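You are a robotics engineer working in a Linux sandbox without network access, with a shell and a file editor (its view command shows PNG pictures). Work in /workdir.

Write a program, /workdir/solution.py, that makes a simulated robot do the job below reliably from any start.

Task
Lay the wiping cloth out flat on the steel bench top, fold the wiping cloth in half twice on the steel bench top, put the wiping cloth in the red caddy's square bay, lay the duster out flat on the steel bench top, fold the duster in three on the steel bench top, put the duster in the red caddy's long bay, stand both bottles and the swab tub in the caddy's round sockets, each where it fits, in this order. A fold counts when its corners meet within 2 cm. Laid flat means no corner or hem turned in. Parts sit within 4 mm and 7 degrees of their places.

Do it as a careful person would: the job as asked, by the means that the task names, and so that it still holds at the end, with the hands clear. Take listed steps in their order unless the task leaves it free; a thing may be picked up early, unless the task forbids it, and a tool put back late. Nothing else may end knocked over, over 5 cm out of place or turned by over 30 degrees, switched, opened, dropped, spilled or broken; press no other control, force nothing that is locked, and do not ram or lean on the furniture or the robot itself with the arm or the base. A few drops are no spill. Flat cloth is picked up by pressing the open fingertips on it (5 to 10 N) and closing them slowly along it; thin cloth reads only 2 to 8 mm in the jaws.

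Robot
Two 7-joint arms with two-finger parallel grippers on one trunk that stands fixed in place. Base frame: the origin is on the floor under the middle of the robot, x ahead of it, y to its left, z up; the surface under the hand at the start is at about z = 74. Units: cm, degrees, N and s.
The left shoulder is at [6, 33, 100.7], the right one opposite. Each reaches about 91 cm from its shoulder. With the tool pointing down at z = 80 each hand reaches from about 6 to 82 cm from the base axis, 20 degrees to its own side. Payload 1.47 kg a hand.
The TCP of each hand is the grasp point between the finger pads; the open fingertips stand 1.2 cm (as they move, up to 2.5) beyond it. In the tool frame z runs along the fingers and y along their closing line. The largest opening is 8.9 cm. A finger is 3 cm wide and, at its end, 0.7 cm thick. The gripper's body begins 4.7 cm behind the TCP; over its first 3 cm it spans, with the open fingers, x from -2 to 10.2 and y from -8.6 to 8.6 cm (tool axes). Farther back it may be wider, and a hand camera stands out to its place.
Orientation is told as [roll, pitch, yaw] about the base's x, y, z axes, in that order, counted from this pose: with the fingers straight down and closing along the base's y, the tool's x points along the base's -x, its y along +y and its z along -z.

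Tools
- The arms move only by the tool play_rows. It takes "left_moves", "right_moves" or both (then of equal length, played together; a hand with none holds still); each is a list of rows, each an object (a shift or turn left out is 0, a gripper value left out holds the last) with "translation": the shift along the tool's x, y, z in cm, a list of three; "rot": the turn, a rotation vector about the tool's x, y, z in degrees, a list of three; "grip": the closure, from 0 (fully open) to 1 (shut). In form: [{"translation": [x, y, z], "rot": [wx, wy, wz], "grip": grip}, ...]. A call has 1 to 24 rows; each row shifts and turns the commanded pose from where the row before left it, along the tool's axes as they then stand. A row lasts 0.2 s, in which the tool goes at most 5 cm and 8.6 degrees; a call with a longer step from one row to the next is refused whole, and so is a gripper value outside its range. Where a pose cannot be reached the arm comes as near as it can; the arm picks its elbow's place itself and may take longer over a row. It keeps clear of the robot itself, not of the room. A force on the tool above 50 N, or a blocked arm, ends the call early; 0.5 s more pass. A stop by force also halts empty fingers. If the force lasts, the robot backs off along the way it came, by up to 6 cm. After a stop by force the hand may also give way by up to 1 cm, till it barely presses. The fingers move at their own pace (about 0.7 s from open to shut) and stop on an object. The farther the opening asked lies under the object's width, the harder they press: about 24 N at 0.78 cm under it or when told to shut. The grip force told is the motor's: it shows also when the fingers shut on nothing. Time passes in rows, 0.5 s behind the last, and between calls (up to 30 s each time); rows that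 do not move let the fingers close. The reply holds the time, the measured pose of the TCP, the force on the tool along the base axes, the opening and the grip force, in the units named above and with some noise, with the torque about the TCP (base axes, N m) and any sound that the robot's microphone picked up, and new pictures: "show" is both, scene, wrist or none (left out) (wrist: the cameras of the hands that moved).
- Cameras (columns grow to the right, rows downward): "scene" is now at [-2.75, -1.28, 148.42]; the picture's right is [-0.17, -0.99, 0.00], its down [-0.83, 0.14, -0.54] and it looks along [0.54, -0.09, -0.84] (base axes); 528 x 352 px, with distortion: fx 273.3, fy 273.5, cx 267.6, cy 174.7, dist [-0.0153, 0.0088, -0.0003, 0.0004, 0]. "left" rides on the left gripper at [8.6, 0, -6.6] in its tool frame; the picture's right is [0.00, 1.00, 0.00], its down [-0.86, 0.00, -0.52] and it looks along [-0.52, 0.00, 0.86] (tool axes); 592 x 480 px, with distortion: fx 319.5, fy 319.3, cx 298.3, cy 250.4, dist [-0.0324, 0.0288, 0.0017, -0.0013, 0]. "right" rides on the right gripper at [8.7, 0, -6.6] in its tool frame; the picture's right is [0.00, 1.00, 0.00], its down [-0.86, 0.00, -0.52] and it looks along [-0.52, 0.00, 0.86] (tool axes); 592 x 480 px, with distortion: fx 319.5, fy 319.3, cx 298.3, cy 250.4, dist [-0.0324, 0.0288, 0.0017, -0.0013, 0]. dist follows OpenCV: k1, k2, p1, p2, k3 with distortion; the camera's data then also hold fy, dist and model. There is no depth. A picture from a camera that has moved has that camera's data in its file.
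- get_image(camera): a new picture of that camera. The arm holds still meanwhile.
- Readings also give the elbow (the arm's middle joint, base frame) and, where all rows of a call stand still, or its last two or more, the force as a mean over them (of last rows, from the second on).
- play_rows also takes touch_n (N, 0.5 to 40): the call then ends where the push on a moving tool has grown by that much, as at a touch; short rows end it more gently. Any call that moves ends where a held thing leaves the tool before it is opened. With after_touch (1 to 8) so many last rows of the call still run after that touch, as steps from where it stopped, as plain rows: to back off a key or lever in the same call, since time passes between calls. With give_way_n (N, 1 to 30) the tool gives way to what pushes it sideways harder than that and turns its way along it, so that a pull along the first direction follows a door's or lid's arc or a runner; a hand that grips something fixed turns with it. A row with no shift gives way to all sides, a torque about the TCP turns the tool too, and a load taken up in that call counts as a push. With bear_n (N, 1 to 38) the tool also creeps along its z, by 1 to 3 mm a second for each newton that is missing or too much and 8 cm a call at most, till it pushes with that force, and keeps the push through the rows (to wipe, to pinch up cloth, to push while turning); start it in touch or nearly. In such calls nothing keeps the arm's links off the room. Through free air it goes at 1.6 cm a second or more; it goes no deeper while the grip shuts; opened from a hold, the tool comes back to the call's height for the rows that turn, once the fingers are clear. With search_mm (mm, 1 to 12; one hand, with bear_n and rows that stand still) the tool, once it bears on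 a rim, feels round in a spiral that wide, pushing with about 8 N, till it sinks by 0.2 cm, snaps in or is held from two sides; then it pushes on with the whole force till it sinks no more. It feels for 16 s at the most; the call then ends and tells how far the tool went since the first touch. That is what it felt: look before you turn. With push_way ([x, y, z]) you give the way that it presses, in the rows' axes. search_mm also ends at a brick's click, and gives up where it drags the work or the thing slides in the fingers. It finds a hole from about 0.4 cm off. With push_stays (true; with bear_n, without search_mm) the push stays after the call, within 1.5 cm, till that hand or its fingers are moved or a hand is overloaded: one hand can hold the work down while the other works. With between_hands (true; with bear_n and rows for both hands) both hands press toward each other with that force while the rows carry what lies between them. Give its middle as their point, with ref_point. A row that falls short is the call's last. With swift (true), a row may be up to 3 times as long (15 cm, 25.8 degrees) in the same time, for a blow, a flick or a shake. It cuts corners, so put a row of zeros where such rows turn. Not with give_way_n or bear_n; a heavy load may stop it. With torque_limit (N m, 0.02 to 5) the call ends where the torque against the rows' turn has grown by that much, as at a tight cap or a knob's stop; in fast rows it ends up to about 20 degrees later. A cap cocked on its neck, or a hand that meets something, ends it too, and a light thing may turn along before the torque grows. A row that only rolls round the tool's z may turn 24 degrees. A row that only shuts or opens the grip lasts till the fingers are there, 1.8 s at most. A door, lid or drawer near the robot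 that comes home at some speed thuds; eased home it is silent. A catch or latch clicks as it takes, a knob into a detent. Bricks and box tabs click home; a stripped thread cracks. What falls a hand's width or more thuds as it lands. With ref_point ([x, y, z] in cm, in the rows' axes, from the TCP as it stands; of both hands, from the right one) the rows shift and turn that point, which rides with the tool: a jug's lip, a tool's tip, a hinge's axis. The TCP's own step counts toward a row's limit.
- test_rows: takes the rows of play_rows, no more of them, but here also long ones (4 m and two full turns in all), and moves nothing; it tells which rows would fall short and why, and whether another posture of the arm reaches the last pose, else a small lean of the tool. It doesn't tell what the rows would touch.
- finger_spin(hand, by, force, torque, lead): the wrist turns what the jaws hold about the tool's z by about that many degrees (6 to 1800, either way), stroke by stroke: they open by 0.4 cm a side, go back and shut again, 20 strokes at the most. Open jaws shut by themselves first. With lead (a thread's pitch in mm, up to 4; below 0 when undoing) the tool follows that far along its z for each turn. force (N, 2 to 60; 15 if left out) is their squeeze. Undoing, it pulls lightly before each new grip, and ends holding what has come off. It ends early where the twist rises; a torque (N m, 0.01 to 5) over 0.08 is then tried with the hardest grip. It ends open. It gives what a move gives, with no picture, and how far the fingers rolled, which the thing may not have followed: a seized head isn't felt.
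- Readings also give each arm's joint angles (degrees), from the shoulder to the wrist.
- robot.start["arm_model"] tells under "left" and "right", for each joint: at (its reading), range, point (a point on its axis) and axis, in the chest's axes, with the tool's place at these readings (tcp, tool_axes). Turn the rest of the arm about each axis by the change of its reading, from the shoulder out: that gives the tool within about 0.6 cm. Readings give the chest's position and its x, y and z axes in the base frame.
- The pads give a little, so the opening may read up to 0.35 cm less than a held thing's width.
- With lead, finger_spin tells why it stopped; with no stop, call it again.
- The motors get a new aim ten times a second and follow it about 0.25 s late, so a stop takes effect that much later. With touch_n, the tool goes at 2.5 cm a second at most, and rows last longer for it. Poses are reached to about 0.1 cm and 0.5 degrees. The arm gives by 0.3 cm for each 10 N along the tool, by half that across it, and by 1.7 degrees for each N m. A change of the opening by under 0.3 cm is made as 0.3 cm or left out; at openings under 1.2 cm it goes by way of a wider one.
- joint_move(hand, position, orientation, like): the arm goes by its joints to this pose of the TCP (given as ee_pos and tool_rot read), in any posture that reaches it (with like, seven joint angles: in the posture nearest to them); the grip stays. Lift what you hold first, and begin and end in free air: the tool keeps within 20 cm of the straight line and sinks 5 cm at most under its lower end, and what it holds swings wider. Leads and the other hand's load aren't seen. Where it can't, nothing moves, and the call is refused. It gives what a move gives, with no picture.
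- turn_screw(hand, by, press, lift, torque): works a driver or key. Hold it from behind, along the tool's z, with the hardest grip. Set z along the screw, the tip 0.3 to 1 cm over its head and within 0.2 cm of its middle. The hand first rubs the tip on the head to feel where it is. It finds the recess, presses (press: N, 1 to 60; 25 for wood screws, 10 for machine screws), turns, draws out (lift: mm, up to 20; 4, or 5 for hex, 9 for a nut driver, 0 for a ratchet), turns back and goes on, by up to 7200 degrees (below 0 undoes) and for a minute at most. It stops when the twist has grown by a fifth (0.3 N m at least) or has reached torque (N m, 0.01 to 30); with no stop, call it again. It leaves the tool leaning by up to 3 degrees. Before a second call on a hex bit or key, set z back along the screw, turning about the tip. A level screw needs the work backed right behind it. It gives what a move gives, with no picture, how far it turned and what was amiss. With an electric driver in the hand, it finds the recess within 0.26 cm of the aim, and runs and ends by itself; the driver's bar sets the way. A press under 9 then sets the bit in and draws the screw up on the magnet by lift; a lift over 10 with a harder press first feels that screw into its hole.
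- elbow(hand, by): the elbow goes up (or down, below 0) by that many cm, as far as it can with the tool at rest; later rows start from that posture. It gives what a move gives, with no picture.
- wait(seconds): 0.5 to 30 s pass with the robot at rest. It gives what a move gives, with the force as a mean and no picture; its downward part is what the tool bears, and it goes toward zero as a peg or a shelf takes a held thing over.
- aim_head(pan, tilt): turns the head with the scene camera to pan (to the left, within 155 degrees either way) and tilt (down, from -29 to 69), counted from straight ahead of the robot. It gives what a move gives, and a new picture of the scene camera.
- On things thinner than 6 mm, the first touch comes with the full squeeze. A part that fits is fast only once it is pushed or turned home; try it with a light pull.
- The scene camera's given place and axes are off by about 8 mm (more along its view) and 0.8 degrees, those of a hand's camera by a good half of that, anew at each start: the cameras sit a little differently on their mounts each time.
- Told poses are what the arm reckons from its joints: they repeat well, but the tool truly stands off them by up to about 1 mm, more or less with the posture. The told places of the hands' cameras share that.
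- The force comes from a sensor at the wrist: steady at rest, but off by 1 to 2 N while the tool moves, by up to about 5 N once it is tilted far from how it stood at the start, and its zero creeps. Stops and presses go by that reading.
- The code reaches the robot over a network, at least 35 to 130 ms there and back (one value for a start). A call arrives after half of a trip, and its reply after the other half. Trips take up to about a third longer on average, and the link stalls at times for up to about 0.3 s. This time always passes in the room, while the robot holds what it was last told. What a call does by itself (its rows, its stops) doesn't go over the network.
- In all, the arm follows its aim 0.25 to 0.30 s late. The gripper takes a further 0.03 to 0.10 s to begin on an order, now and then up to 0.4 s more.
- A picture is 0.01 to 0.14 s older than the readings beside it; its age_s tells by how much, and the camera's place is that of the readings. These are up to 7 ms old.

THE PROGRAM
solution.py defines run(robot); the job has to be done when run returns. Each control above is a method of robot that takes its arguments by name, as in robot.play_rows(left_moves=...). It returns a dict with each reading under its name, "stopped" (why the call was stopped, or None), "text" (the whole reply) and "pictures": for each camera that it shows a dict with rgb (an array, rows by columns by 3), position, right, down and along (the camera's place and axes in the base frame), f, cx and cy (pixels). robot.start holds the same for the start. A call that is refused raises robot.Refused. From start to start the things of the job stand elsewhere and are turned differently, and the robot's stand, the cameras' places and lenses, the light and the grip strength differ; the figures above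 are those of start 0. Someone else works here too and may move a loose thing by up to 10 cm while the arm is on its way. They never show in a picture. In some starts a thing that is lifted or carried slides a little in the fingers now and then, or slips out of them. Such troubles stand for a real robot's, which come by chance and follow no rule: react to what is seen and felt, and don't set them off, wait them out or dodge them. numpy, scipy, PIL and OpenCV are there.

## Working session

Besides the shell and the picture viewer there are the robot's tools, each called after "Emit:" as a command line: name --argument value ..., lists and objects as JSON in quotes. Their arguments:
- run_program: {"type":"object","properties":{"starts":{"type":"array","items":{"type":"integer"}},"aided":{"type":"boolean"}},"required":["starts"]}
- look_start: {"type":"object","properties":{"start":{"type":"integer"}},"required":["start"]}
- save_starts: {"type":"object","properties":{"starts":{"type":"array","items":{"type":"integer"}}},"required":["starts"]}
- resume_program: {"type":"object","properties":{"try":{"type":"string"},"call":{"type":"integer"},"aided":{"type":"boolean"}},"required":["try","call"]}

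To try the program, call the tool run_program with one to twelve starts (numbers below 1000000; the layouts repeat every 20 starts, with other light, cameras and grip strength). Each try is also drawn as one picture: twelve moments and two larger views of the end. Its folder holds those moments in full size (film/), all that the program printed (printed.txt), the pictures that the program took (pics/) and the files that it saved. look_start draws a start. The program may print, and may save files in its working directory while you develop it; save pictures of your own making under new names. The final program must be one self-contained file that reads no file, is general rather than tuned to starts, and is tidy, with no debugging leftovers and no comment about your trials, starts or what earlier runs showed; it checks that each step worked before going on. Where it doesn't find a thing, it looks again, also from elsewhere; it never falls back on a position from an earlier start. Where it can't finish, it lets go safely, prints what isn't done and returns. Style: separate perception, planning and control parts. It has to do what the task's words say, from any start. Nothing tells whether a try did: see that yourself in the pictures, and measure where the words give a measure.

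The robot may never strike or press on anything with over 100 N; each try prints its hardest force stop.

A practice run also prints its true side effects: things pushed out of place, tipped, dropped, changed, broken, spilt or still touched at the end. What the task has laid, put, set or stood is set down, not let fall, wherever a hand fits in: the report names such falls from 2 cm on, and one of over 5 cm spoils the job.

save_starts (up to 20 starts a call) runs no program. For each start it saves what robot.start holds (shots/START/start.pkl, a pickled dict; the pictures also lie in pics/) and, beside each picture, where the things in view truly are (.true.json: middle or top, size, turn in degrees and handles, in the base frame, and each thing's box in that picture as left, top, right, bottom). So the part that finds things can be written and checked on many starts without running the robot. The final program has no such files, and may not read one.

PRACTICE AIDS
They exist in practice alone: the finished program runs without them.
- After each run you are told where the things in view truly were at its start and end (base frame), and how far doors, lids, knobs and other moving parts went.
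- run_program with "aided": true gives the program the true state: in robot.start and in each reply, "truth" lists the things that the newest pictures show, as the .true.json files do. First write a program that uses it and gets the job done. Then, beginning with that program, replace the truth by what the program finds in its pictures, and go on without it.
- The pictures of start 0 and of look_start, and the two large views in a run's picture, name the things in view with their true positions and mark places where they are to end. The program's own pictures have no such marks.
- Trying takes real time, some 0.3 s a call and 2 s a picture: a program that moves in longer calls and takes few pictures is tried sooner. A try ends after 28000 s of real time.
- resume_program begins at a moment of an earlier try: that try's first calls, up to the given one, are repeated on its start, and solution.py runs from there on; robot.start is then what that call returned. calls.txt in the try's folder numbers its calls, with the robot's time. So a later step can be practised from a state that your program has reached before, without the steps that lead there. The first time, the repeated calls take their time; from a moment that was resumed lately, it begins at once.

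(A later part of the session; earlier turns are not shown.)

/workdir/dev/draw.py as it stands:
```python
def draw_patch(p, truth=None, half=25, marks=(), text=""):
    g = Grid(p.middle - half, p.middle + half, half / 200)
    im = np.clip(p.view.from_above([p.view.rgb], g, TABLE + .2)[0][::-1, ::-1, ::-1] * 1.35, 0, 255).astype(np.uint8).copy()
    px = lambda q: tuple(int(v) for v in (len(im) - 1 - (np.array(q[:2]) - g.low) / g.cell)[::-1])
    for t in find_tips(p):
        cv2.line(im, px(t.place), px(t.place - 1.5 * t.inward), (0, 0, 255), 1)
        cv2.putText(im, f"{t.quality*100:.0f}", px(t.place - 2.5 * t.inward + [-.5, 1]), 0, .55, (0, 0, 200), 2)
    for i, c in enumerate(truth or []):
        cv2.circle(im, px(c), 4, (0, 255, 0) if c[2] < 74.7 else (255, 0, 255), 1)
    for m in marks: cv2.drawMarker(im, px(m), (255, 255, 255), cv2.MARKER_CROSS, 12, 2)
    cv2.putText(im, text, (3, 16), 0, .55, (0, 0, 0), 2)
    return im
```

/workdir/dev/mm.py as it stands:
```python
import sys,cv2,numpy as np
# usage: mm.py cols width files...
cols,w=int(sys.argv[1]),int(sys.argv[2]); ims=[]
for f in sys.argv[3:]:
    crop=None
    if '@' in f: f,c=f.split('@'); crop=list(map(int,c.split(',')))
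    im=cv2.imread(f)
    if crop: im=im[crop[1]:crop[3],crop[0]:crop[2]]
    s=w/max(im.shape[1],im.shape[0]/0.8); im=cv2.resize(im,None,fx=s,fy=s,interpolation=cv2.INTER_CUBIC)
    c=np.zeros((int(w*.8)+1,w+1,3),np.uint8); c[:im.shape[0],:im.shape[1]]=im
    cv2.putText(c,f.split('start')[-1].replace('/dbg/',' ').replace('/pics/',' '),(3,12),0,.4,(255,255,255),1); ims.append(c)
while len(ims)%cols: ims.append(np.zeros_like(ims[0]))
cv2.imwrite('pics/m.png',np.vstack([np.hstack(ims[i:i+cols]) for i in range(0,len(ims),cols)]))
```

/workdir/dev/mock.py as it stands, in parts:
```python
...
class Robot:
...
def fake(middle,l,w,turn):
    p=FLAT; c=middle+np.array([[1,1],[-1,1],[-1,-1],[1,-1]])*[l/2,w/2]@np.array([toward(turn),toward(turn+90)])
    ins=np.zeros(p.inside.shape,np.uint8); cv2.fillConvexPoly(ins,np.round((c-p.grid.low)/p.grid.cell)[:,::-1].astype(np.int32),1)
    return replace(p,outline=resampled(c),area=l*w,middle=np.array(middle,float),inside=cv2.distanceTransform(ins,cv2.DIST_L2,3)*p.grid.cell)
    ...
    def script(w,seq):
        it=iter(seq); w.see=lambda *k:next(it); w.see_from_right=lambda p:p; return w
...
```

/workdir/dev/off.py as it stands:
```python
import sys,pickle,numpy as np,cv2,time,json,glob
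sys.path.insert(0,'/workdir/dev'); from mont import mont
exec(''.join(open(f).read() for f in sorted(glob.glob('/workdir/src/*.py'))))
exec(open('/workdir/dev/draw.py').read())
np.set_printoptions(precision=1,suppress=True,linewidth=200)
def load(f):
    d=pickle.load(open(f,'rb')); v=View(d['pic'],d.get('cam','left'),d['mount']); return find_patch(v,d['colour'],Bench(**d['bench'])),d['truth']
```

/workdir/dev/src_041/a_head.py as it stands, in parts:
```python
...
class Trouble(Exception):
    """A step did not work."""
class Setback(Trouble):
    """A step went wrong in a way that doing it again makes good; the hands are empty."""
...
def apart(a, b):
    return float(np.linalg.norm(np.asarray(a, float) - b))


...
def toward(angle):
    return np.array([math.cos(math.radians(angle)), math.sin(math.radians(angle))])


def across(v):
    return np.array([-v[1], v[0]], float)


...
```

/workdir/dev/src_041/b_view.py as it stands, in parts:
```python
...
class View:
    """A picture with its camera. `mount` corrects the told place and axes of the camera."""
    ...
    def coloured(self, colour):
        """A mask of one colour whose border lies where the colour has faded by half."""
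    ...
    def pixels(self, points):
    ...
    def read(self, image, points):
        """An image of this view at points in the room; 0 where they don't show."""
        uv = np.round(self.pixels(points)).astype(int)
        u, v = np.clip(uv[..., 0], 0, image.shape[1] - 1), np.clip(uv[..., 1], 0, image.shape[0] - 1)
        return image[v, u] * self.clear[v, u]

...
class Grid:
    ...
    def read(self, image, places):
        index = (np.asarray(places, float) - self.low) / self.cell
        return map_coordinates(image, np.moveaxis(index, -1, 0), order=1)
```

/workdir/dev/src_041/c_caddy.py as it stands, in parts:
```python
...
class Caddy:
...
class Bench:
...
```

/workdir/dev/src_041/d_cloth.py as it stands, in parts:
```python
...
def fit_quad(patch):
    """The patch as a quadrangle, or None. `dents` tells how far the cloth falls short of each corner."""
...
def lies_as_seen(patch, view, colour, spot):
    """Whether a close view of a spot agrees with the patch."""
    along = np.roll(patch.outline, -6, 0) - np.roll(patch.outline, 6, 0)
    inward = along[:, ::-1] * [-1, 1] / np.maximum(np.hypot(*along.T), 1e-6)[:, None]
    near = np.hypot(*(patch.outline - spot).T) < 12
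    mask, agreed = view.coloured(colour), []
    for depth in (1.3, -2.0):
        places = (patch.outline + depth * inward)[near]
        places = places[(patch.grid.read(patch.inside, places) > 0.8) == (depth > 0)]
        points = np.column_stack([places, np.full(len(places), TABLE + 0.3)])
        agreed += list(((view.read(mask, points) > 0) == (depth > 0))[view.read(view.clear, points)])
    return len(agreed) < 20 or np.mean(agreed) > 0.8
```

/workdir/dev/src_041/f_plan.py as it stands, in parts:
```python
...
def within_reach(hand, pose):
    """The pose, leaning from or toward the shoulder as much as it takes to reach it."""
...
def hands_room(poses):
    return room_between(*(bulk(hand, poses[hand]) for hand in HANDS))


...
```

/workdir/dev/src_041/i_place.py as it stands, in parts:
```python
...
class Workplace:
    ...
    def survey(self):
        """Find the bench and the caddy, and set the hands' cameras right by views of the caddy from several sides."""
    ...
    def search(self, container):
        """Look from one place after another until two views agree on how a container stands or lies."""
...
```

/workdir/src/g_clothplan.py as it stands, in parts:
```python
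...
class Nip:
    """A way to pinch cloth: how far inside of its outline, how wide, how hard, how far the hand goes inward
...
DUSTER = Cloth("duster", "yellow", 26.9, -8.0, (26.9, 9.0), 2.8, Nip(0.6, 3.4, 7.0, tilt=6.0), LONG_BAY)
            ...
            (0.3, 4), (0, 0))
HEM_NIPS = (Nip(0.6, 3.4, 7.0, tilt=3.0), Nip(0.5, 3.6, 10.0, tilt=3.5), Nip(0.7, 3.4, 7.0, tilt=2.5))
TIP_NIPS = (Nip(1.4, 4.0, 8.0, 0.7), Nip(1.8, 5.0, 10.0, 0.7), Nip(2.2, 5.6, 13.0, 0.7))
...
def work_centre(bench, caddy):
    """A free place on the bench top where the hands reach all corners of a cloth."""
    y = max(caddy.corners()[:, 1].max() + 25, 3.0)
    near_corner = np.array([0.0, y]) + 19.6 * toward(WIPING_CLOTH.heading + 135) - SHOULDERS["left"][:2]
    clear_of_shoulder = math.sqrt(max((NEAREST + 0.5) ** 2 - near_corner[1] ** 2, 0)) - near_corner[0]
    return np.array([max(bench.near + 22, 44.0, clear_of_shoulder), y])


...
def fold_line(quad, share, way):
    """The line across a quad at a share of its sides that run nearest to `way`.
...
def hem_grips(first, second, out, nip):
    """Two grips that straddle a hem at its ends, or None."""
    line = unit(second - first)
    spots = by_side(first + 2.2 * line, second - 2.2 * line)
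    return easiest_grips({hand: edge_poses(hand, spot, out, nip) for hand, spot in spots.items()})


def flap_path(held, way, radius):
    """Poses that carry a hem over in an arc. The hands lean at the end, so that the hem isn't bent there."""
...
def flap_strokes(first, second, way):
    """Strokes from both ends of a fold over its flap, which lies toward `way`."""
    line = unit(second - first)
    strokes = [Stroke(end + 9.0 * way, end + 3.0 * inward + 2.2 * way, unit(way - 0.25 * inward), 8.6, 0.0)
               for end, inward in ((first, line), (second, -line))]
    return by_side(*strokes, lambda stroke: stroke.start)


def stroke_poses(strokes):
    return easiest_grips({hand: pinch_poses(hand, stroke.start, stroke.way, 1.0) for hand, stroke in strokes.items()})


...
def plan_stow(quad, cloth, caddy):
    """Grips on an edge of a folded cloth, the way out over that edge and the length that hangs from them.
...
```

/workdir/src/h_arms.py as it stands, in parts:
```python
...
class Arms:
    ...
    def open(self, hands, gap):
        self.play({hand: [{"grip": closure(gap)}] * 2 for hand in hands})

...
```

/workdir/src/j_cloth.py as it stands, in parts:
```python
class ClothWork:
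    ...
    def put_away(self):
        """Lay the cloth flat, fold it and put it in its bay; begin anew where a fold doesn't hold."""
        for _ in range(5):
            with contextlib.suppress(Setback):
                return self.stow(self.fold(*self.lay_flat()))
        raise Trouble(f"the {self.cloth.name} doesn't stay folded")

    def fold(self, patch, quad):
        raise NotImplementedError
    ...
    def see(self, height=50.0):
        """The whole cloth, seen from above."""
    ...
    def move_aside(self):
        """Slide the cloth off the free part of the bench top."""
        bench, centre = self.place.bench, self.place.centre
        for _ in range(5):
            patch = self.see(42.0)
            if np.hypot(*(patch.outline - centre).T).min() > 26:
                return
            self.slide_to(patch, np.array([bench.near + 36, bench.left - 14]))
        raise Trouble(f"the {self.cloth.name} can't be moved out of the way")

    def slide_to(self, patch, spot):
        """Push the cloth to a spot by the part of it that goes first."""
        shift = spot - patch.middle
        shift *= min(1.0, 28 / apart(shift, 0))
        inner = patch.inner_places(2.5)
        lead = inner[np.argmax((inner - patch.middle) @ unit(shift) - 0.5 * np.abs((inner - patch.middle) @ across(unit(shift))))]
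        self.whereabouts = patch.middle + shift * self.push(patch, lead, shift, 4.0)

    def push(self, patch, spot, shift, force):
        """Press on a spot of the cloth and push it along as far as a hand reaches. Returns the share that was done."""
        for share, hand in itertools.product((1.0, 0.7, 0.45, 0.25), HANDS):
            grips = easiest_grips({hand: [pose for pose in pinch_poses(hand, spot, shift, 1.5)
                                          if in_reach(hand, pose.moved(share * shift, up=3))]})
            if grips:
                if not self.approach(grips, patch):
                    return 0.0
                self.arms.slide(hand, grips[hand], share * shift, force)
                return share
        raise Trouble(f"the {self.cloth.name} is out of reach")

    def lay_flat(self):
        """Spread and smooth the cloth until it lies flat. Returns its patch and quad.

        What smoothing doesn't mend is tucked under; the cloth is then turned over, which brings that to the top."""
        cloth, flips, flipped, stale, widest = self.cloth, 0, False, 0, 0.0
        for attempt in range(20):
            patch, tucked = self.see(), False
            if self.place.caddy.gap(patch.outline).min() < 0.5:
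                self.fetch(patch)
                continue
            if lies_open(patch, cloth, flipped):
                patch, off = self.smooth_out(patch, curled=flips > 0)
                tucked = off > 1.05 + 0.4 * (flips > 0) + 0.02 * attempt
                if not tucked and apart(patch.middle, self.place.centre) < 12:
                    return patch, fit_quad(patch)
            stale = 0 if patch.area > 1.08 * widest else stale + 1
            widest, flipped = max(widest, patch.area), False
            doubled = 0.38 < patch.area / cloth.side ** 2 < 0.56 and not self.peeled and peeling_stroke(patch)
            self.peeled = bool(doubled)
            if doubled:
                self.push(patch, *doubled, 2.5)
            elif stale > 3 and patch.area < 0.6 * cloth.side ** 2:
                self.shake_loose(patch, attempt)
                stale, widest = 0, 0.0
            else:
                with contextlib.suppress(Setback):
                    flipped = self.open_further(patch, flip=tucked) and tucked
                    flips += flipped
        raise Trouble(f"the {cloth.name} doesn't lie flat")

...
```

```bash
cd /workdir && d=runs/$(ls -t runs | head -1) && cat $d/log.txt | cut -c1-220; python3 dev/mm.py 3 440 $(ls -tr $d/dbg/g*.png) $(ls $d/pics/*_left.png | tail -4 | head -1) $(ls $d/pics/*_left.png | tail -1) $(ls $d/pics/*_right.png | tail -2)
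```

```text
[3] t=265 r=4 SEE yellow area 0.97 open 0.99 top 75.1 sides [26.5 26.3 26.8 26.5] dents [0.3 0.4 0.1 0.2] wav 0.2 skew 1.0 short [0.3 0.6 0.9 0.3] z [0.1 0.4 0.7 0.1] unev 0.41 l
[3] t=265 r=4 [[56.7, 19.3, 74.1], [66.0, -5.5, 74.4], [41.1, -14.6, 74.7], [32.5, 9.7, 74.1]]
[11] t=281 r=22 pinched hem [0.0, 0.2]
[19] t=294 r=32 SEE yellow area 0.96 open 0.98 top 75.0 sides [26.6 26.2 26.7 26.4] dents [0.3 0.5 0.1 0.2] wav 0.2 skew 1.4 short [0.3 0.6 1.  0.1] z [0.1 0.4 1.  0.1] unev 0.56 l
[19] t=294 r=32 [[56.7, 19.2, 74.1], [65.8, -5.6, 74.4], [41.4, -14.5, 75.0], [32.5, 9.6, 74.1]]
[27] t=311 r=51    ! stopped in row 1 (left hand): the held thing left the tool; the commanded pose is now the measured one
[27] t=311 r=51    follow: stopped in row 1 (left hand): the held thing left the tool;  goal {'left': (array([35.3,  8.4, 75.7]), 111), 'right': (array([ 42.6, -12.5,  75.8]), 111)} | l tip [35.2  8.4 75.4] yaw 111 F [ 0
[27] t=311 r=51 pinched hem [0.0, 0.2]
[35] t=324 r=61 SEE yellow area 0.96 open 0.99 top 75.1 sides [26.7 26.3 26.7 26.2] dents [0.1 0.6 0.  0.3] wav 0.1 skew 1.5 short [0.2 0.5 1.1 0.1] z [0.1 0.4 1.  1.1] unev 0.61 l
[35] t=324 r=61 [[56.8, 19.3, 74.1], [65.7, -5.6, 74.4], [41.3, -14.3, 75.0], [32.7, 9.9, 75.1]]
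[43] t=340 r=79 pinched hem [0.2, 0.2]
[48] t=349 r=99 [[58.2, 19.5, 74.1], [66.2, -5.3, 74.3], [55.9, -9.0, 74.3], [48.8, 15.8, 74.3]]
[48] t=349 r=99 > iron
[50] t=352 r=101 > smooth 0h 1h
[53] t=358 r=113    ! stopped in row 3 (left hand): the held thing left the tool; the commanded pose is now the measured one
[53] t=358 r=113    follow: stopped in row 3 (left hand): the held thing left the tool;  goal {'left': (array([46.8, 13.8, 79.2]), 124), 'right': (array([54.3, -8.8, 79.3]), 96)} | l tip [46.7 13.9 78.1] yaw 125 F [-0.2 
[59] t=370 r=120 SEE yellow area 0.67 open 0.7 top 75.0 sides [27.1 18.3 26.2 18.4] dents [0.2 0.2 0.  0.1] wav 0.1 skew 1.0 short [0.5 0.6 7.8 8.1] z [0.1 0.4 0.3 0.4] unev 6.50 l
[59] t=370 r=120 [[58.0, 19.2, 74.1], [65.9, -5.7, 74.4], [55.6, -9.3, 74.3], [48.7, 15.7, 74.4]]
[59] t=370 r=120 JUDGE 0.71 pairs [20.6 28.5 27.4  8.3 28.  28.4] z [0.1 0.1 0.6 0.1]
[67] t=387 r=139 pinched hem [0.2, 0.29]
[72] t=396 r=159 [[38.3, 12.3, 74.5], [49.4, -9.9, 75.9], [56.3, -8.3, 74.3], [45.3, 15.5, 74.3]]
[72] t=396 r=159 > iron
[75] t=402 r=162 > smooth 3h 2h
[84] t=420 r=181 SEE yellow area 0.35 open 0.37 top 75.7 sides [26.5  9.2 27.5  9.4] dents [0.2 0.  0.5 0.4] wav 0.2 skew 0.4 
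[84] t=420 r=181 [[35.0, 8.6, 74.4], [49.3, -11.8, 75.7], [56.3, -8.6, 74.3], [41.1, 13.0, 74.3]]
[84] t=420 r=181 JUDGE 0.68 len 24.9 26.4 across [7.5 7.6] along [-0.1  1.4] z [0.4 1.7 0.3 0.3]
[85] t=420 r=181 > lay_in_bay
[92] t=432 r=195 pinched hem [0.29]
[104] t=463 r=246 SEE yellow area 0.35 open 0.36 top 76.7 sides [27.   9.3 27.   9.5] dents [0.1 0.3 0.2 0.5] wav 0.3 skew 0.1 
[104] t=463 r=246 [[59.1, -44.9, 74.6], [33.8, -44.8, 76.7], [32.5, -51.8, 74.8], [58.9, -53.6, 74.8]]
[104] t=463 r=246 JUDGE 0.61 len 25.4 26.5 across [8.7 7. ] along [-0.1  1. ] z [0.6 2.7 0.8 0.8]
[104] t=463 r=246 IN BAY [-1.6 -1.2]
[104] t=463 r=246 END
```

View /workdir/pics/m.png

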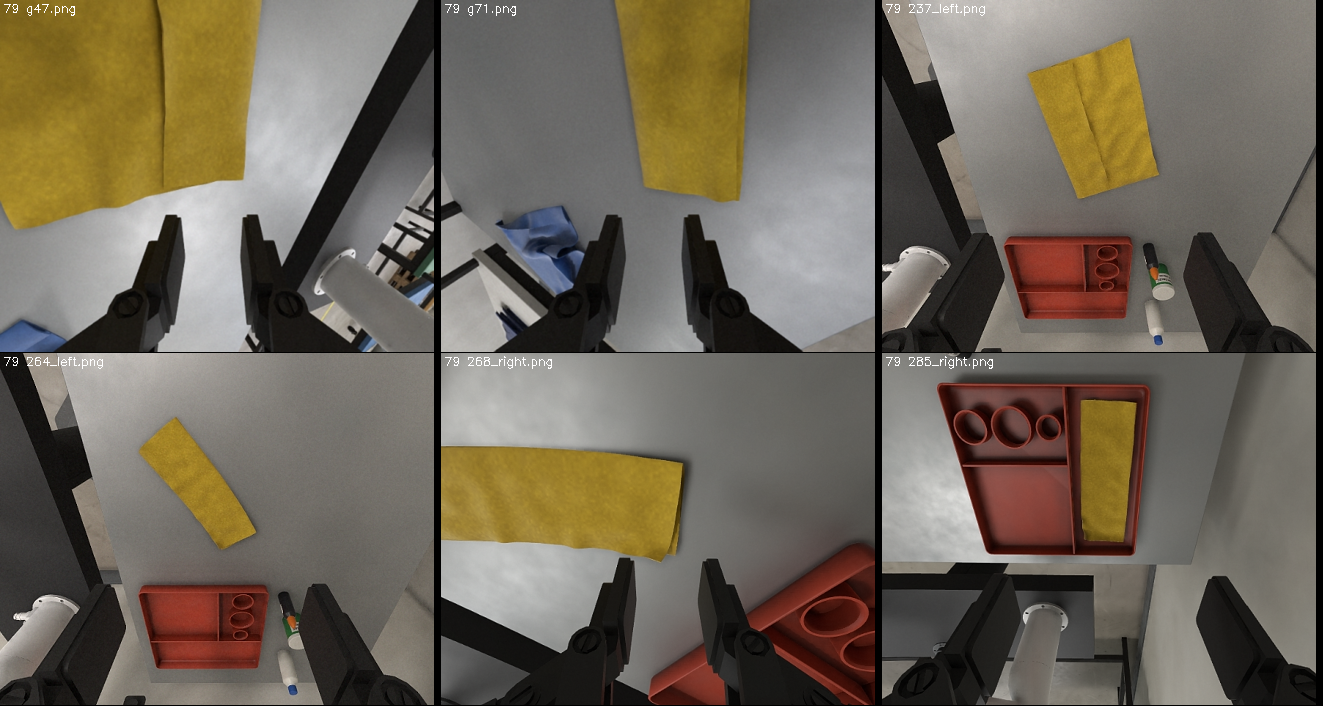

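```bash
cd /workdir && grep -B1 -A1 "MOVED" runs/038_start86/log.txt | cut -c1-120 | head -24; ls runs/038_start86/pics | sed -n 1,400p | grep png | tr '\n' ' ' | cut -c1-900; cat dev/mock.py dev/mockh.py dev/n3.py; cat src/b_view.py | sed -n 1,122p
```

```text
[39] t=66 r=55 > push
[42] t=72 r=59 MOVED
[46] t=78 r=64 SEE blue area 0.34 open 0.34 top 79.6  
--
[55] t=99 r=87 > push
[58] t=104 r=92 MOVED
[62] t=111 r=97 SEE blue area 0.75 open 0.75 top 77.8 sides [25.  29.  31.6 22.9] dents [0.8 0.8 2.5 1.6] wav 1.2 skew 9
--
[74] t=134 r=119 > push
[77] t=140 r=124 MOVED
[81] t=147 r=130 SEE yellow area 0.21 open 0.22 top 79.9  
--
[90] t=168 r=156 SEE yellow area 0.38 open 0.39 top 78.3  
[94] t=176 r=162 MOVED
[99] t=185 r=169 SEE yellow area 0.38 open 0.39 top 78.3  
--
[116] t=226 r=249 SEE yellow area 0.74 open 0.74 top 75.8  
[120] t=234 r=255 MOVED
[126] t=245 r=262 SEE yellow area 0.73 open 0.74 top 75.8  
--
[145] t=293 r=334 SEE yellow area 0.98 open 0.98 top 75.2 sides [27.  26.4 26.4 27. ] dents [1.1 0.4 0.4 0.7] wav 0.2 sk
[149] t=302 r=340 MOVED
[155] t=313 r=347 SEE yellow area 0.98 open 0.98 top 75.2 sides [27.  26.4 26.4 27. ] dents [1.2 0.4 0.4 0.6] wav 0.2 sk
--
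000_left.png 000_right.png 000_scene.png 002_scene.png 006_right.png 009_right.png 012_right.png 014_right.png 018_right.png 025_left.png 028_left.png 031_right.png 040_scene.png 046_scene.png 048_left.png 052_left.png 057_left.png 069_left.png 073_left.png 078_left.png 090_left.png 091_scene.png 093_left.png 097_left.png 101_left.png 112_left.png 117_left.png 123_left.png 144_left.png 149_left.png 155_left.png 178_left.png 182_left.png 189_left.png 202_left.png 205_right.png 210_left.png 219_left.png 222_right.png 225_left.png 232_left.png 235_right.png 239_left.png 252_left.png 253_scene.png 256_right.png 261_right.png 266_scene.png 274_right.png 276_right.png 293_scene.png 297_left.png 301_left.png 318_left.png 322_left.png 327_left.png 351_left.png 355_left.png 361_left.png 382_left.png 386_left.png 395_left.png 399_left.png 409_left.png 412_left.png 420_left.png 424_left.png 430_lef
"""Kinematic mock: catches Python errors in control paths."""
exec(open('/workdir/dev/off.py').read())
class Robot:
    class Refused(Exception): pass
    def __init__(s):
        s.p={'left':np.array([45,10.5,101.]),'right':np.array([28.6,-50,108.])}; s.R={h:Rotation.from_euler('z',180,degrees=True).as_matrix()@np.diag([-1.,1,-1]) for h in HANDS}; s.w={h:8.9 for h in HANDS}; s.t=0; s.min=0.4; s.floor=74.2; s.start=s.rep(); s.n=0
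    def rep(s,stopped=None):
        d=dict(time=s.t,stopped=stopped,text='',pictures={c:PIC for c in ('left','right','scene')})
        for h in HANDS:
            d[h+'_ee_pos']=s.p[h].tolist(); d[h+'_tool_rot']=Rotation.from_matrix(s.R[h]@np.diag([-1.,1,-1])).as_euler('xyz',degrees=True).tolist()
            d[h+'_grip_width']=s.w[h]; d[h+'_wrist_force']=[0,0,0]; d[h+'_finger_force']=0; d[h+'_joint angles']=[0]*7; d[h+'_elbow']=(SHOULDERS[h]+[0,0,30]).tolist()
        return d
    def play_rows(s,left_moves=None,right_moves=None,**o):
        json.dumps([left_moves,right_moves,o])
        if left_moves and right_moves: assert len(left_moves)==len(right_moves)
        for h,m in (('left',left_moves),('right',right_moves)):
            if m: assert 1<=len(m)<=24,len(m)
            for r in m or []:
                tr,ro=np.array(r.get('translation',[0,0,0.])),np.array(r.get('rot',[0,0,0.])); assert np.linalg.norm(tr)<=5 and np.linalg.norm(ro)<=8.6,(tr,ro)
                s.p[h]=s.p[h]+s.R[h]@tr; s.R[h]=s.R[h]@Rotation.from_rotvec(ro,degrees=True).as_matrix()
                if 'grip' in r: s.w[h]=max(8.9*(1-r['grip']),s.min)
        s.t+=.5+.2*len(left_moves or right_moves); return s.rep()
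    def joint_move(s,hand,position,orientation,like):
        json.dumps([position,orientation,like]); s.p[hand]=np.array(position); s.R[hand]=Rotation.from_euler('xyz',orientation,degrees=True).as_matrix()@np.diag([-1.,1,-1]); s.t+=2; return s.rep()
    def get_image(s,camera): return s.rep()
PIC=pickle.load(open('/workdir/runs/029_start26/dbg/c0056.pk','rb'))['pic']
def fake(middle,l,w,turn):
    p=FLAT; c=middle+np.array([[1,1],[-1,1],[-1,-1],[1,-1]])*[l/2,w/2]@np.array([toward(turn),toward(turn+90)])
    ins=np.zeros(p.inside.shape,np.uint8); cv2.fillConvexPoly(ins,np.round((c-p.grid.low)/p.grid.cell)[:,::-1].astype(np.int32),1)
    return replace(p,outline=resampled(c),area=l*w,middle=np.array(middle,float),inside=cv2.distanceTransform(ins,cv2.DIST_L2,3)*p.grid.cell)
FLAT,_=load('/workdir/runs/029_start32/dbg/0204.pkl'); d=pickle.load(open('/workdir/runs/029_start32/dbg/0204.pkl','rb'))
lies_as_seen=lambda *a:True
caddy_has_moved=lambda *a:False
shows_cloth=lambda *a:False
def setup():
    r=Robot(); a=Arms(r); pl=Workplace(a); pl.bench=b=Bench(**d['bench']); pl.caddy=Caddy(np.array([(b.near+b.far)/2-15.5,(b.left+b.right)/2-34.5]),0.,np.array([15.8,16.2])); pl.centre=work_centre(b,pl.caddy); pl.look_at_caddy=lambda:None
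    return r,a,pl
if __name__=='__main__':
    r,a,pl=setup(); c=pl.centre; print(c,pl.caddy.middle)
    L=lambda s,n:load(f'/workdir/runs/029_start{s}/dbg/{n:04d}.pkl')[0]
    def script(w,seq):
        it=iter(seq); w.see=lambda *k:next(it); w.see_from_right=lambda p:p; return w
    w=script(WipingClothWork(a,pl,WIPING_CLOTH),[fake(pl.caddy.place((-6,12)),20,14,0),fake(c,29.7,29.7,20),fake(c,29.7,14.9,20),fake(c,14.9,14.9,20),fake(pl.caddy.place((-3,6.5)),14.9,14.9,0),fake(pl.caddy.place(SQUARE_BAY.middle),14.9,14.9,0)]); w.put_away(); print('blue',r.t)
    w=script(DusterWork(a,pl,DUSTER),[L(32,98),L(32,124),L(21,146),L(21,146),L(32,145),L(26,269),L(26,269),L(26,269)]+[L(32,124)]*5+[fake(c,26.9,26.9,20)]*30); pq=w.lay_flat(); print('flat',r.t)
    script(w,[fake(c,26.9,9,20),fake(pl.caddy.place(LONG_BAY.middle),26.9,9,0)]); w.stow(w.fold(*pq)); print('duster',r.t)
    script(w,[L(32,98),fake(c+[0,45],12,12,0)]).move_aside()
    w.put_down(HANDS); a.empty_hands()
    cw=ContainerWork(a,pl); pl.containers={k:pl.caddy.middle+[28,16*i-10] for i,k in enumerate(CONTAINERS)}; pl.containers[CONTAINERS[2]]=c+[15,-10]
    find_standing=lambda v,k,b,near=None:Sighting(np.array(near[:2]) if near is not None else pl.caddy.middle+[28,0])
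    cw.holds=lambda k:True; find_socket=lambda v,k,near,w:near
    cw.clear_the_way(); print(pl.containers.values())
    for k in CONTAINERS: cw.seat(k)
    print('seated',r.t)
    import collections; st=collections.Counter()
    for k in CONTAINERS:
      for dx,dy in ((26,0),(35,-8),(26,20),(44,5),(10,28)):
        for ang in range(0,360,30):
            ly=Sighting(pl.caddy.middle+[dx,dy]-5*toward(ang),toward(ang))
            try:
                g,e=plan_righting(k,ly,pl.free_spots(),np.vstack([cw.obstacles(k),pl.caddy.surface()])); kind='slant' if abs(apart(g.lean,0)-SLANT)<.01 else 'turn'
                if kind=='turn':
                    way=toward(ang+e.yaw-g.yaw); g2,_=plan_righting(k,Sighting(e.tcp[:2]-way*.85*k.grip_height,way),pl.free_spots(),np.vstack([cw.obstacles(k),pl.caddy.surface()])); kind+='+slant' if abs(apart(g2.lean,0)-SLANT)<.01 else '+turn'
            except Trouble: kind='none'
            st[(dx,dy,kind)]+=1
    print(sorted(st.items())); cw.stand_up(k,ly); print(cw.set_down(k,holding(k,at(c,70),180,0)))
import os,sys
exec(open('/workdir/dev/mock.py').read().split("if __name__")[0])
os.makedirs('/tmp/mk_start3',exist_ok=True); os.chdir('/tmp/mk_start3')
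exec(open('/workdir/dev/hooks.py').read()); exec(open(f'/workdir/dev/{sys.argv[1]}.py').read())
L=lambda s,n:load(f'/workdir/runs/029_start{s}/dbg/{n:04d}.pkl')[0]
def script(w,seq):
    it=iter(seq)
    def see(*k):
        p=next(it); w.arms.look('left'); _seen(w,p); return p
    w.see=see; w.see_from_right=lambda p:p; return w
exec(open(sys.argv[2]).read() if len(sys.argv)>2 else '')
REAL_LIMIT[0] = 2900
def main(robot):
    whole_job(robot)

# ================================================================ perception

# Lowest and highest hue, and least purity.
COLOURS = {"red": (-15, 14, 0.32), "orange": (16, 30, 0.32), "yellow": (31, 62, 0.32), "green": (75, 165, 0.2),
           "blue": (200, 245, 0.32)}


class View:
    """A picture with its camera. `mount` corrects the told place and axes of the camera."""

    def __init__(self, picture, camera, mount=np.zeros(6)):
        self.camera = camera
        self.lens = np.array([[picture["f"], 0, picture["cx"]],
                              [0, picture.get("fy", picture["f"]), picture["cy"]], [0, 0, 1.0]])
        self.distortion = np.array(picture.get("dist", np.zeros(5)), float)
        self.told_place = np.array(picture["position"], float)
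        self.told_axes = np.column_stack([picture["right"], picture["down"], picture["along"]])
        self.remount(mount)

        rgb = cv2.GaussianBlur(np.asarray(picture["rgb"], np.float32), (0, 0), 0.7)
        greys = rgb[::4, ::4].reshape(-1, 3)
        greys = greys[(np.ptp(greys, axis=1) < 0.25 * greys.max(1)) & (greys.max(1) > 45) & (greys.max(1) < 240)]
        self.level = 120.0
        if len(greys) > 200:
            rgb /= np.median(greys / greys.mean(1, keepdims=True), axis=0).astype(np.float32)
            self.level = float(np.median(greys))
        self.rgb = rgb
        self.shade = np.log(rgb + 20)
        self.bright = rgb.max(2)
        self.chroma = self.bright - rgb.min(2)
        self.purity = self.chroma / (self.bright + 15)
        self.hue = wrap(cv2.cvtColor(rgb / 255, cv2.COLOR_RGB2HSV)[..., 0], about=150)
        self.clear = self._uncovered()

    def remount(self, mount):
        self.place = self.told_place + self.told_axes @ mount[:3]
        self.axes = self.told_axes @ Rotation.from_rotvec(mount[3:], degrees=True).as_matrix()

    def _uncovered(self):
        """The part of the picture that is neither its border nor covered by the hand's fingers."""
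        clear = np.zeros(self.bright.shape, bool)
        clear[3:-3, 3:-3] = True
        if self.camera in HANDS:
            dark = (self.bright < 0.55 * self.level) & (self.purity < 0.3)
            dark[:int(self.lens[1, 2])] = False
            dark = cv2.morphologyEx(dark.astype(np.uint8), cv2.MORPH_OPEN, disc(3))
            clear &= cv2.dilate(cv2.morphologyEx(dark, cv2.MORPH_CLOSE, disc(8)), disc(4)) == 0
        return clear

    def coloured(self, colour):
        """A mask of one colour whose border lies where the colour has faded by half."""
        low, high, purity = COLOURS[colour]
        in_hue = (self.hue > low) & (self.hue < high)
        core = cv2.morphologyEx((in_hue & (self.purity > purity)).astype(np.uint8), cv2.MORPH_OPEN, disc(1))
        strongest = cv2.dilate(self.chroma * core, disc(2))
        fringe = in_hue & (strongest > 0) & (self.chroma > 0.5 * strongest)
        return (fringe | (cv2.erode(core, disc(1)) > 0)).astype(np.uint8)

    def rays(self, pixels):
        flat = cv2.undistortPoints(np.asarray(pixels, float).reshape(-1, 1, 2), self.lens, self.distortion)
        return np.column_stack([flat[:, 0], np.ones(len(flat))])

    def hit(self, rays, z):
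        """Where rays, given in the camera's axes, meet the level plane at height z."""
        way = rays @ self.axes.T
        return self.place[:2] + way[:, :2] * ((z - self.place[2]) / np.minimum(way[:, 2], -1e-3))[:, None]

    def pixels(self, points):
        local = (np.asarray(points, float) - self.place) @ self.axes
        x, y = (np.clip(local[..., i] / np.maximum(local[..., 2], 1e-3), -2, 2) for i in (0, 1))
        k1, k2, p1, p2, k3 = self.distortion
        r2 = x * x + y * y
        gain = 1 + r2 * (k1 + r2 * (k2 + r2 * k3))
        u = x * gain + 2 * p1 * x * y + p2 * (r2 + 2 * x * x)
        v = y * gain + p1 * (r2 + 2 * y * y) + 2 * p2 * x * y
        return np.stack([u * self.lens[0, 0] + self.lens[0, 2], v * self.lens[1, 1] + self.lens[1, 2]], -1)

    def from_above(self, images, grid, z):
        """Images of this view as they lie on a level grid at height z; 0 outside of the picture."""
        uv = self.pixels(grid.points(z)).astype(np.float32)
        return [cv2.remap(image.astype(np.float32), uv[..., 0], uv[..., 1], cv2.INTER_LINEAR) for image in images]

    def read(self, image, points):
        """An image of this view at points in the room; 0 where they don't show."""
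        uv = np.round(self.pixels(points)).astype(int)
        u, v = np.clip(uv[..., 0], 0, image.shape[1] - 1), np.clip(uv[..., 1], 0, image.shape[0] - 1)
        return image[v, u] * self.clear[v, u]

    def outline(self, mask):
        """Pixels on the true border of the largest patch of a mask, without those where it is cut off."""
        contours = cv2.findContours(mask, cv2.RETR_EXTERNAL, cv2.CHAIN_APPROX_NONE)[0]
        if not contours:
            return np.zeros((0, 2))
        border = max(contours, key=cv2.contourArea)[:, 0]
        along = (np.roll(border, -3, 0) - np.roll(border, 3, 0)).astype(float)
        outward = np.column_stack([-along[:, 1], along[:, 0]]) / np.maximum(np.hypot(*along.T), 1e-6)[:, None]
        return (border + 0.45 * outward)[self.clear[border[:, 1], border[:, 0]]]


def disc(radius):
    return cv2.getStructuringElement(cv2.MORPH_ELLIPSE, (2 * radius + 1, 2 * radius + 1))


@dataclass
class Grid:
    """Square cells on the level: rows run along x, columns along y."""
    low: np.ndarray
    high: np.ndarray
    cell: float

    def points(self, z):
        x, y = np.meshgrid(*(np.arange(self.low[i], self.high[i], self.cell) for i in (0, 1)), indexing="ij")
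        return np.stack([x, y, np.full_like(x, z)], -1)

    def places(self, pixels):
        return self.low + np.asarray(pixels, float)[..., ::-1] * self.cell

    def read(self, image, places):
        index = (np.asarray(places, float) - self.low) / self.cell
        return map_coordinates(image, np.moveaxis(index, -1, 0), order=1)
```

```bash
cd /workdir && d=runs/038_start86/pics; python3 dev/mm.py 3 440 $d/048_left.png $d/052_left.png $d/073_left.png $d/178_left.png $d/182_left.png $d/189_left.png; cat > /tmp/a.py <<'E'
exec(open('/workdir/dev/off.py').read())
for n in (178,182,52):
    j=json.load(open(f'/workdir/runs/038_start86/pics/{n:03d}_left.json')); j['rgb']=cv2.imread(f'/workdir/runs/038_start86/pics/{n:03d}_left.png')[...,::-1]
    v=View(j,'left'); m=v.chroma>20
    print(n,v.level,np.percentile(v.hue[m],[5,25,50,75,95]),np.percentile(v.purity[m],[5,25,50,75,95])*100,v.coloured('yellow').sum(),v.coloured('blue').sum(),m.sum())
E
python3 /tmp/a.py
```

```text
178 105.3829574584961 [ 7.1  8.1 45.5 46.1 46.7] [43.  62.2 67.6 68.5 69.4] 29364 404 47294
182 146.3150634765625 [ 44.2  44.9  45.3  46.  220.9] [37.8 53.9 64.1 68.1 69.4] 106243 27151 134423
52 147.69400024414062 [ 44.6 216.9 218.2 219.1 221.7] [29.8 47.5 52.8 54.5 64.4] 17082 61802 81185
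```

View /workdir/pics/m.png

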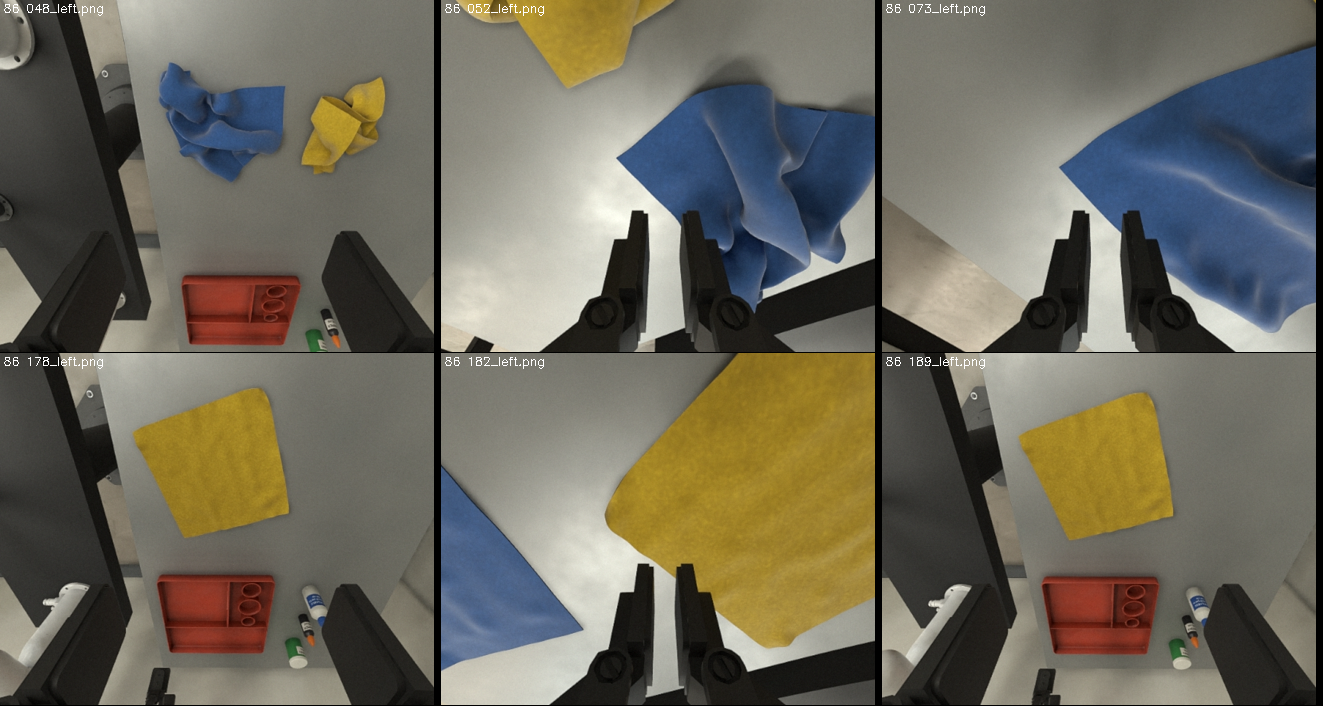

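```bash
cd /workdir && cat > /tmp/a.py <<'E'
exec(open('/workdir/dev/off.py').read())
for s in range(76,88):
    print(s,{k:np.round(v,2).tolist() for k,v in pickle.load(open(f'/workdir/runs/038_start{s}/dbg/survey.sv','rb'))['mounts'].items()})
sv=pickle.load(open('/workdir/runs/038_start86/dbg/survey.sv','rb'))
p,t=load('/workdir/runs/038_start86/dbg/0145.pkl')
j=json.load(open('/workdir/runs/038_start86/pics/182_left.json')); j['rgb']=cv2.imread('/workdir/runs/038_start86/pics/182_left.png')[...,::-1]
v=View(j,'left',sv['mounts']['left']); im=j['rgb'][...,::-1].copy(); im[~v.clear]//=2
for u in v.pixels(np.column_stack([p.outline,np.full(len(p.outline),74.3)]))[::4]: cv2.circle(im,tuple(map(int,u)),1,(0,0,255),-1)
for u in v.pixels(np.array(t['own_corners'])): cv2.circle(im,tuple(map(int,u)),4,(0,255,0),1)
cv2.imwrite('/workdir/pics/m.png',im); print(j['age_s'] if 'age_s' in j else j.keys())
E
python3 /tmp/a.py
```

```text
76 {'left': [0.08, 0.76, -0.67, 0.69, -0.28, 0.01], 'right': [0.1, 0.11, -0.41, -0.07, -0.16, 0.21], 'scene': [0.35, -0.1, -0.31, 0.58, 0.44, 0.74]}
77 {'left': [-0.32, 0.52, -0.91, -0.62, -0.33, 0.03], 'right': [-0.11, -0.12, -0.11, 0.14, -0.7, -0.49], 'scene': [-0.11, -0.64, 1.09, -0.48, 0.0, 0.3]}
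78 {'left': [0.31, 0.41, 0.98, 0.41, -0.39, 0.42], 'right': [0.6, 0.11, -0.08, 0.42, -0.39, 0.28], 'scene': [-0.98, -0.24, -0.48, -0.1, 0.8, 0.72]}
79 {'left': [0.46, 0.24, -0.0, 0.39, -0.13, 0.07], 'right': [-0.29, 0.56, -0.16, 0.03, -0.37, -0.61], 'scene': [-0.07, 0.01, -0.54, -0.44, -0.76, -0.39]}
80 {'left': [0.26, 0.37, 0.73, 0.55, -0.3, -0.08], 'right': [0.14, -0.02, -0.04, -0.4, -0.1, 0.29], 'scene': [-0.55, -0.39, -0.55, 0.69, 0.97, 0.51]}
81 {'left': [-0.17, 0.59, 0.98, 0.21, -0.23, 0.16], 'right': [-0.15, 0.54, -0.63, 0.07, 0.28, -0.05], 'scene': [-0.3, -0.39, -1.13, -0.37, 0.94, -0.33]}
82 {'left': [0.73, 1.23, 0.15, 0.71, -0.63, 0.37], 'right': [-0.41, 0.53, -0.01, -0.04, 0.34, -0.19], 'scene': [0.99, -1.06, 0.37, 0.01, -0.38, 0.25]}
83 {'left': [0.52, 0.96, -0.05, 0.47, -0.05, -0.02], 'right': [-0.42, -0.81, -0.59, -0.08, -0.36, 0.11], 'scene': [0.34, -0.26, 0.16, 0.16, 0.33, 0.41]}
84 {'left': [0.34, 0.22, -0.28, -0.5, -0.02, -0.07], 'right': [0.02, 0.13, -0.96, 0.21, -0.44, -0.11], 'scene': [0.06, 0.45, 0.07, 1.44, 0.4, -0.06]}
85 {'left': [0.42, 0.39, -0.82, 0.56, 0.64, -0.35], 'right': [0.15, 0.1, 0.59, -0.09, 0.23, 0.11], 'scene': [-0.28, 0.58, -1.89, 0.33, 0.46, -0.08]}
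86 {'left': [0.88, 1.42, 0.98, 0.32, -1.05, -0.37], 'right': [0.45, 0.01, -0.65, 0.11, -0.28, -0.23], 'scene': [0.51, -0.17, -0.94, -0.24, 0.19, 0.48]}
87 {'left': [-0.2, 0.07, -0.47, 0.04, 0.03, -0.34], 'right': [0.13, 0.03, -0.45, 0.19, -0.48, -0.1], 'scene': [-0.59, 0.68, -0.12, -0.36, -0.1, -0.93]}
0.044
```

View /workdir/pics/m.png

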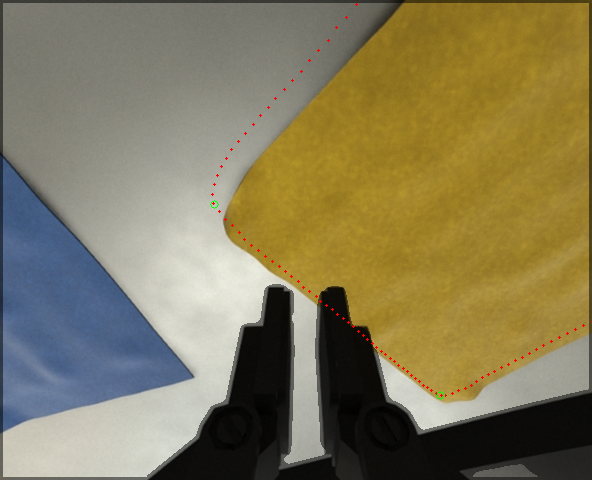

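```bash
cd /workdir && python3 - <<'E'
def sub(f, a, b):
    s=open(f).read(); assert s.count(a)==1,(f,a,s.count(a))
    open(f,'w').write(s.replace(a,b))
g='src/g_clothplan.py'; j='src/j_cloth.py'; d='src/d_cloth.py'
sub(d,'for depth in (1.3, -2.0):','for depth in (1.9, -2.2):')
sub(g,'HEM_NIPS = (Nip(0.6, 3.4, 7.0, tilt=3.0), Nip(0.5, 3.6, 10.0, tilt=3.5), Nip(0.7, 3.4, 7.0, tilt=2.5))',
      'HEM_NIPS = (Nip(0.75, 3.4, 7.0, tilt=2.5), Nip(0.9, 3.6, 7.0, tilt=2.5), Nip(0.6, 3.4, 9.0, tilt=3.0))')
sub(j,'''            self.slide_to(patch, np.array([bench.near + 36, bench.left - 14]))
        raise Trouble(f"the {self.cloth.name} can't be moved out of the way")
''','''            with contextlib.suppress(Setback):
                self.slide_to(patch, np.array([bench.near + 36, bench.left - 14]))
        if np.hypot(*(self.see(42.0).outline - centre).T).min() < 21:
            raise Trouble(f"the {self.cloth.name} can't be moved out of the way")
''')
sub(j,'''                return share
        raise Trouble(f"the {self.cloth.name} is out of reach")''','''                return share
        raise Setback(f"the {self.cloth.name} is out of reach")''')
sub(j,'tucked = off > 1.05 + 0.4 * (flips > 0) + 0.02 * attempt','tucked = off > 1.05 + 0.3 * (flips > 0) + 0.1 * flips + 0.02 * attempt')
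sub('dev/mock.py','script(w,[fake(c,26.9,9,20),','script(w,[fake(c,18,26.9,-8),fake(c,9,26.9,-8),')
sub('dev/mock.py','fake(c,26.9,26.9,20)]*30','fake(c,26.9,26.9,-8)]*30')
E
python3 dev/mock.py 2>&1 | tail -8 | cut -c1-300
grep -n "SEE\|push\|RAISE" runs/038_start82/log.txt | cut -c1-150
cat > /tmp/a.py <<'E'
exec(open('/workdir/dev/mock.py').read().split("if __name__")[0])
import re
svs={}
for f in sorted(glob.glob('/workdir/runs/03[2-8]_start*/dbg/survey.sv')): svs[int(re.search(r'start(\d+)',f)[1])%20]=pickle.load(open(f,'rb'))
for k,sv in sorted(svs.items()):
    b=Bench(**sv['bench']); cd=Caddy(**sv['caddy']); c=work_centre(b,cd); out_=[]
    for turn in (-20,-8,4,14):
        q=fit_quad(fake(c,26.9,26.9,turn)); s=''
        for o,share,q in ((-toward(-8),2/3,q),(toward(-8),1,fit_quad(fake(c+4.5*toward(turn),18,26.9,turn)))):
            a,b2,o,L=fold_line(q,1.0,o); g=hem_grips(a,b2,o,HEM_NIPS[0])
            if not g: s+='X'; continue
            s+=str(int(max(abs(p.lean@across(o)) for p in g.values())+.5))
            room=min(hands_room({h:within_reach(h,p) for h,p in w.items()}) for w in flap_path(g,-o,share*L/2-2.6))
            s+='!'*(room<.5)
            s+='i' if stroke_poses(flap_strokes(*fold_line(q,1-share/2,o)[:2],-o)) else '-'
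        try: g,o,h=plan_stow(fit_quad(fake(c,9,26.9,turn)),DUSTER,cd); s+=f" s{apart(g['right'].lean,0):.0f}"
        except Setback: s+=' sX'
        out_.append(s)
    print(k,c,out_)
E
python3 /tmp/a.py
```

```text
[47.7  3. ] [ 45.2 -41.1]
blue 131.2
flat 479.20000000000033
duster 573.2000000000004
dict_values([array([ 73.2, -51.1]), array([ 73.2, -35.1]), array([ 71.2, -24.6])])
seated 691.3000000000008
[((10, 28, 'slant'), 21), ((10, 28, 'turn+slant'), 15), ((26, 0, 'slant'), 7), ((26, 0, 'turn+slant'), 29), ((26, 20, 'slant'), 12), ((26, 20, 'turn+slant'), 24), ((35, -8, 'slant'), 12), ((35, -8, 'turn+slant'), 24), ((44, 5, 'none'), 8), ((44, 5, 'slant'), 9), ((44, 5, 'turn+slant'), 19)]
True
1:[27] t=37 r=30 SEE blue area 0.37 open 0.36 top 79.2  
2:[27] t=37 r=30 > push
3:[37] t=58 r=55 SEE blue area 0.73 open 0.73 top 78.3  
4:[37] t=58 r=55 > push
5:[47] t=78 r=77 SEE blue area 0.77 open 0.77 top 77.7 sides [25.  30.  31.7 23.1] dents [0.5 2.6 2.4 1.7] wav 1.0 skew 8.8 short [7.5 1.5 1.9 2.7] z 
6:[47] t=78 r=77 > push
7:[47] t=78 r=77 RAISE Trouble the wiping cloth is out of reach
0 [44.  3.] ['0i0i s6', '0i0i s6', '0i0i s6', '0i0i s6']
1 [45.3 16.7] ['0i0i s6', '0i0i s6', '0i0i s6', '0i0i s6']
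2 [46.7 26.8] ['0i0i s6', '0i0i s6', '0i12i s6', '0iX s6']
3 [44.   6.9] ['0i0i s6', '0i0i s6', '0i0i s6', '0i0i s6']
4 [44.  3.] ['0i0i s6', '0i0i s6', '0i0i s6', '0i0i s6']
5 [45.4 16.9] ['0i0i s6', '0i0i s6', '0i0i s6', '0i0i s6']
6 [46.8  3. ] ['0i0i s6', '0i0i s6', '0i0i s6', '0i0i s6']
7 [44.   6.7] ['0i0i s6', '0i0i s6', '0i0i s6', '0i0i s6']
8 [44.   6.7] ['0i0i s6', '0i0i s6', '0i0i s6', '0i0i s6']
9 [45.3 16.7] ['0i0i s6', '0i0i s6', '0i0i s6', '0i0i s6']
10 [47.9 11.7] ['0i0i s6', '0i0i s6', '0i0i s6', '0i0i s6']
11 [57.7 11.8] ['0i0i s6', '0i6i s6', '0i20i s6', '0iX s6']
12 [46.7  3. ] ['0i0i s6', '0i0i s6', '0i0i s6', '0i0i s6']
13 [45.4 16.8] ['0i0i s6', '0i0i s6', '0i0i s6', '0i0i s6']
14 [44.   6.7] ['0i0i s6', '0i0i s6', '0i0i s6', '0i0i s6']
15 [53.1 21.7] ['0i0i s6', '0i6i s6', '0iX s6', '0iX s6']
16 [46.6 16.7] ['0i0i s6', '0i0i s6', '0i0i s6', '0i0i s6']
17 [47.2  6.7] ['0i0i s6', '0i0i s6', '0i0i s6', '0i0i s6']
18 [51.8  3. ] ['0i0i s6', '0i0i s6', '0i0i s6', '0i0i s6']
19 [47.6  3. ] ['0i0i s6', '0i0i s6', '0i0i s6', '0i0i s6']
```

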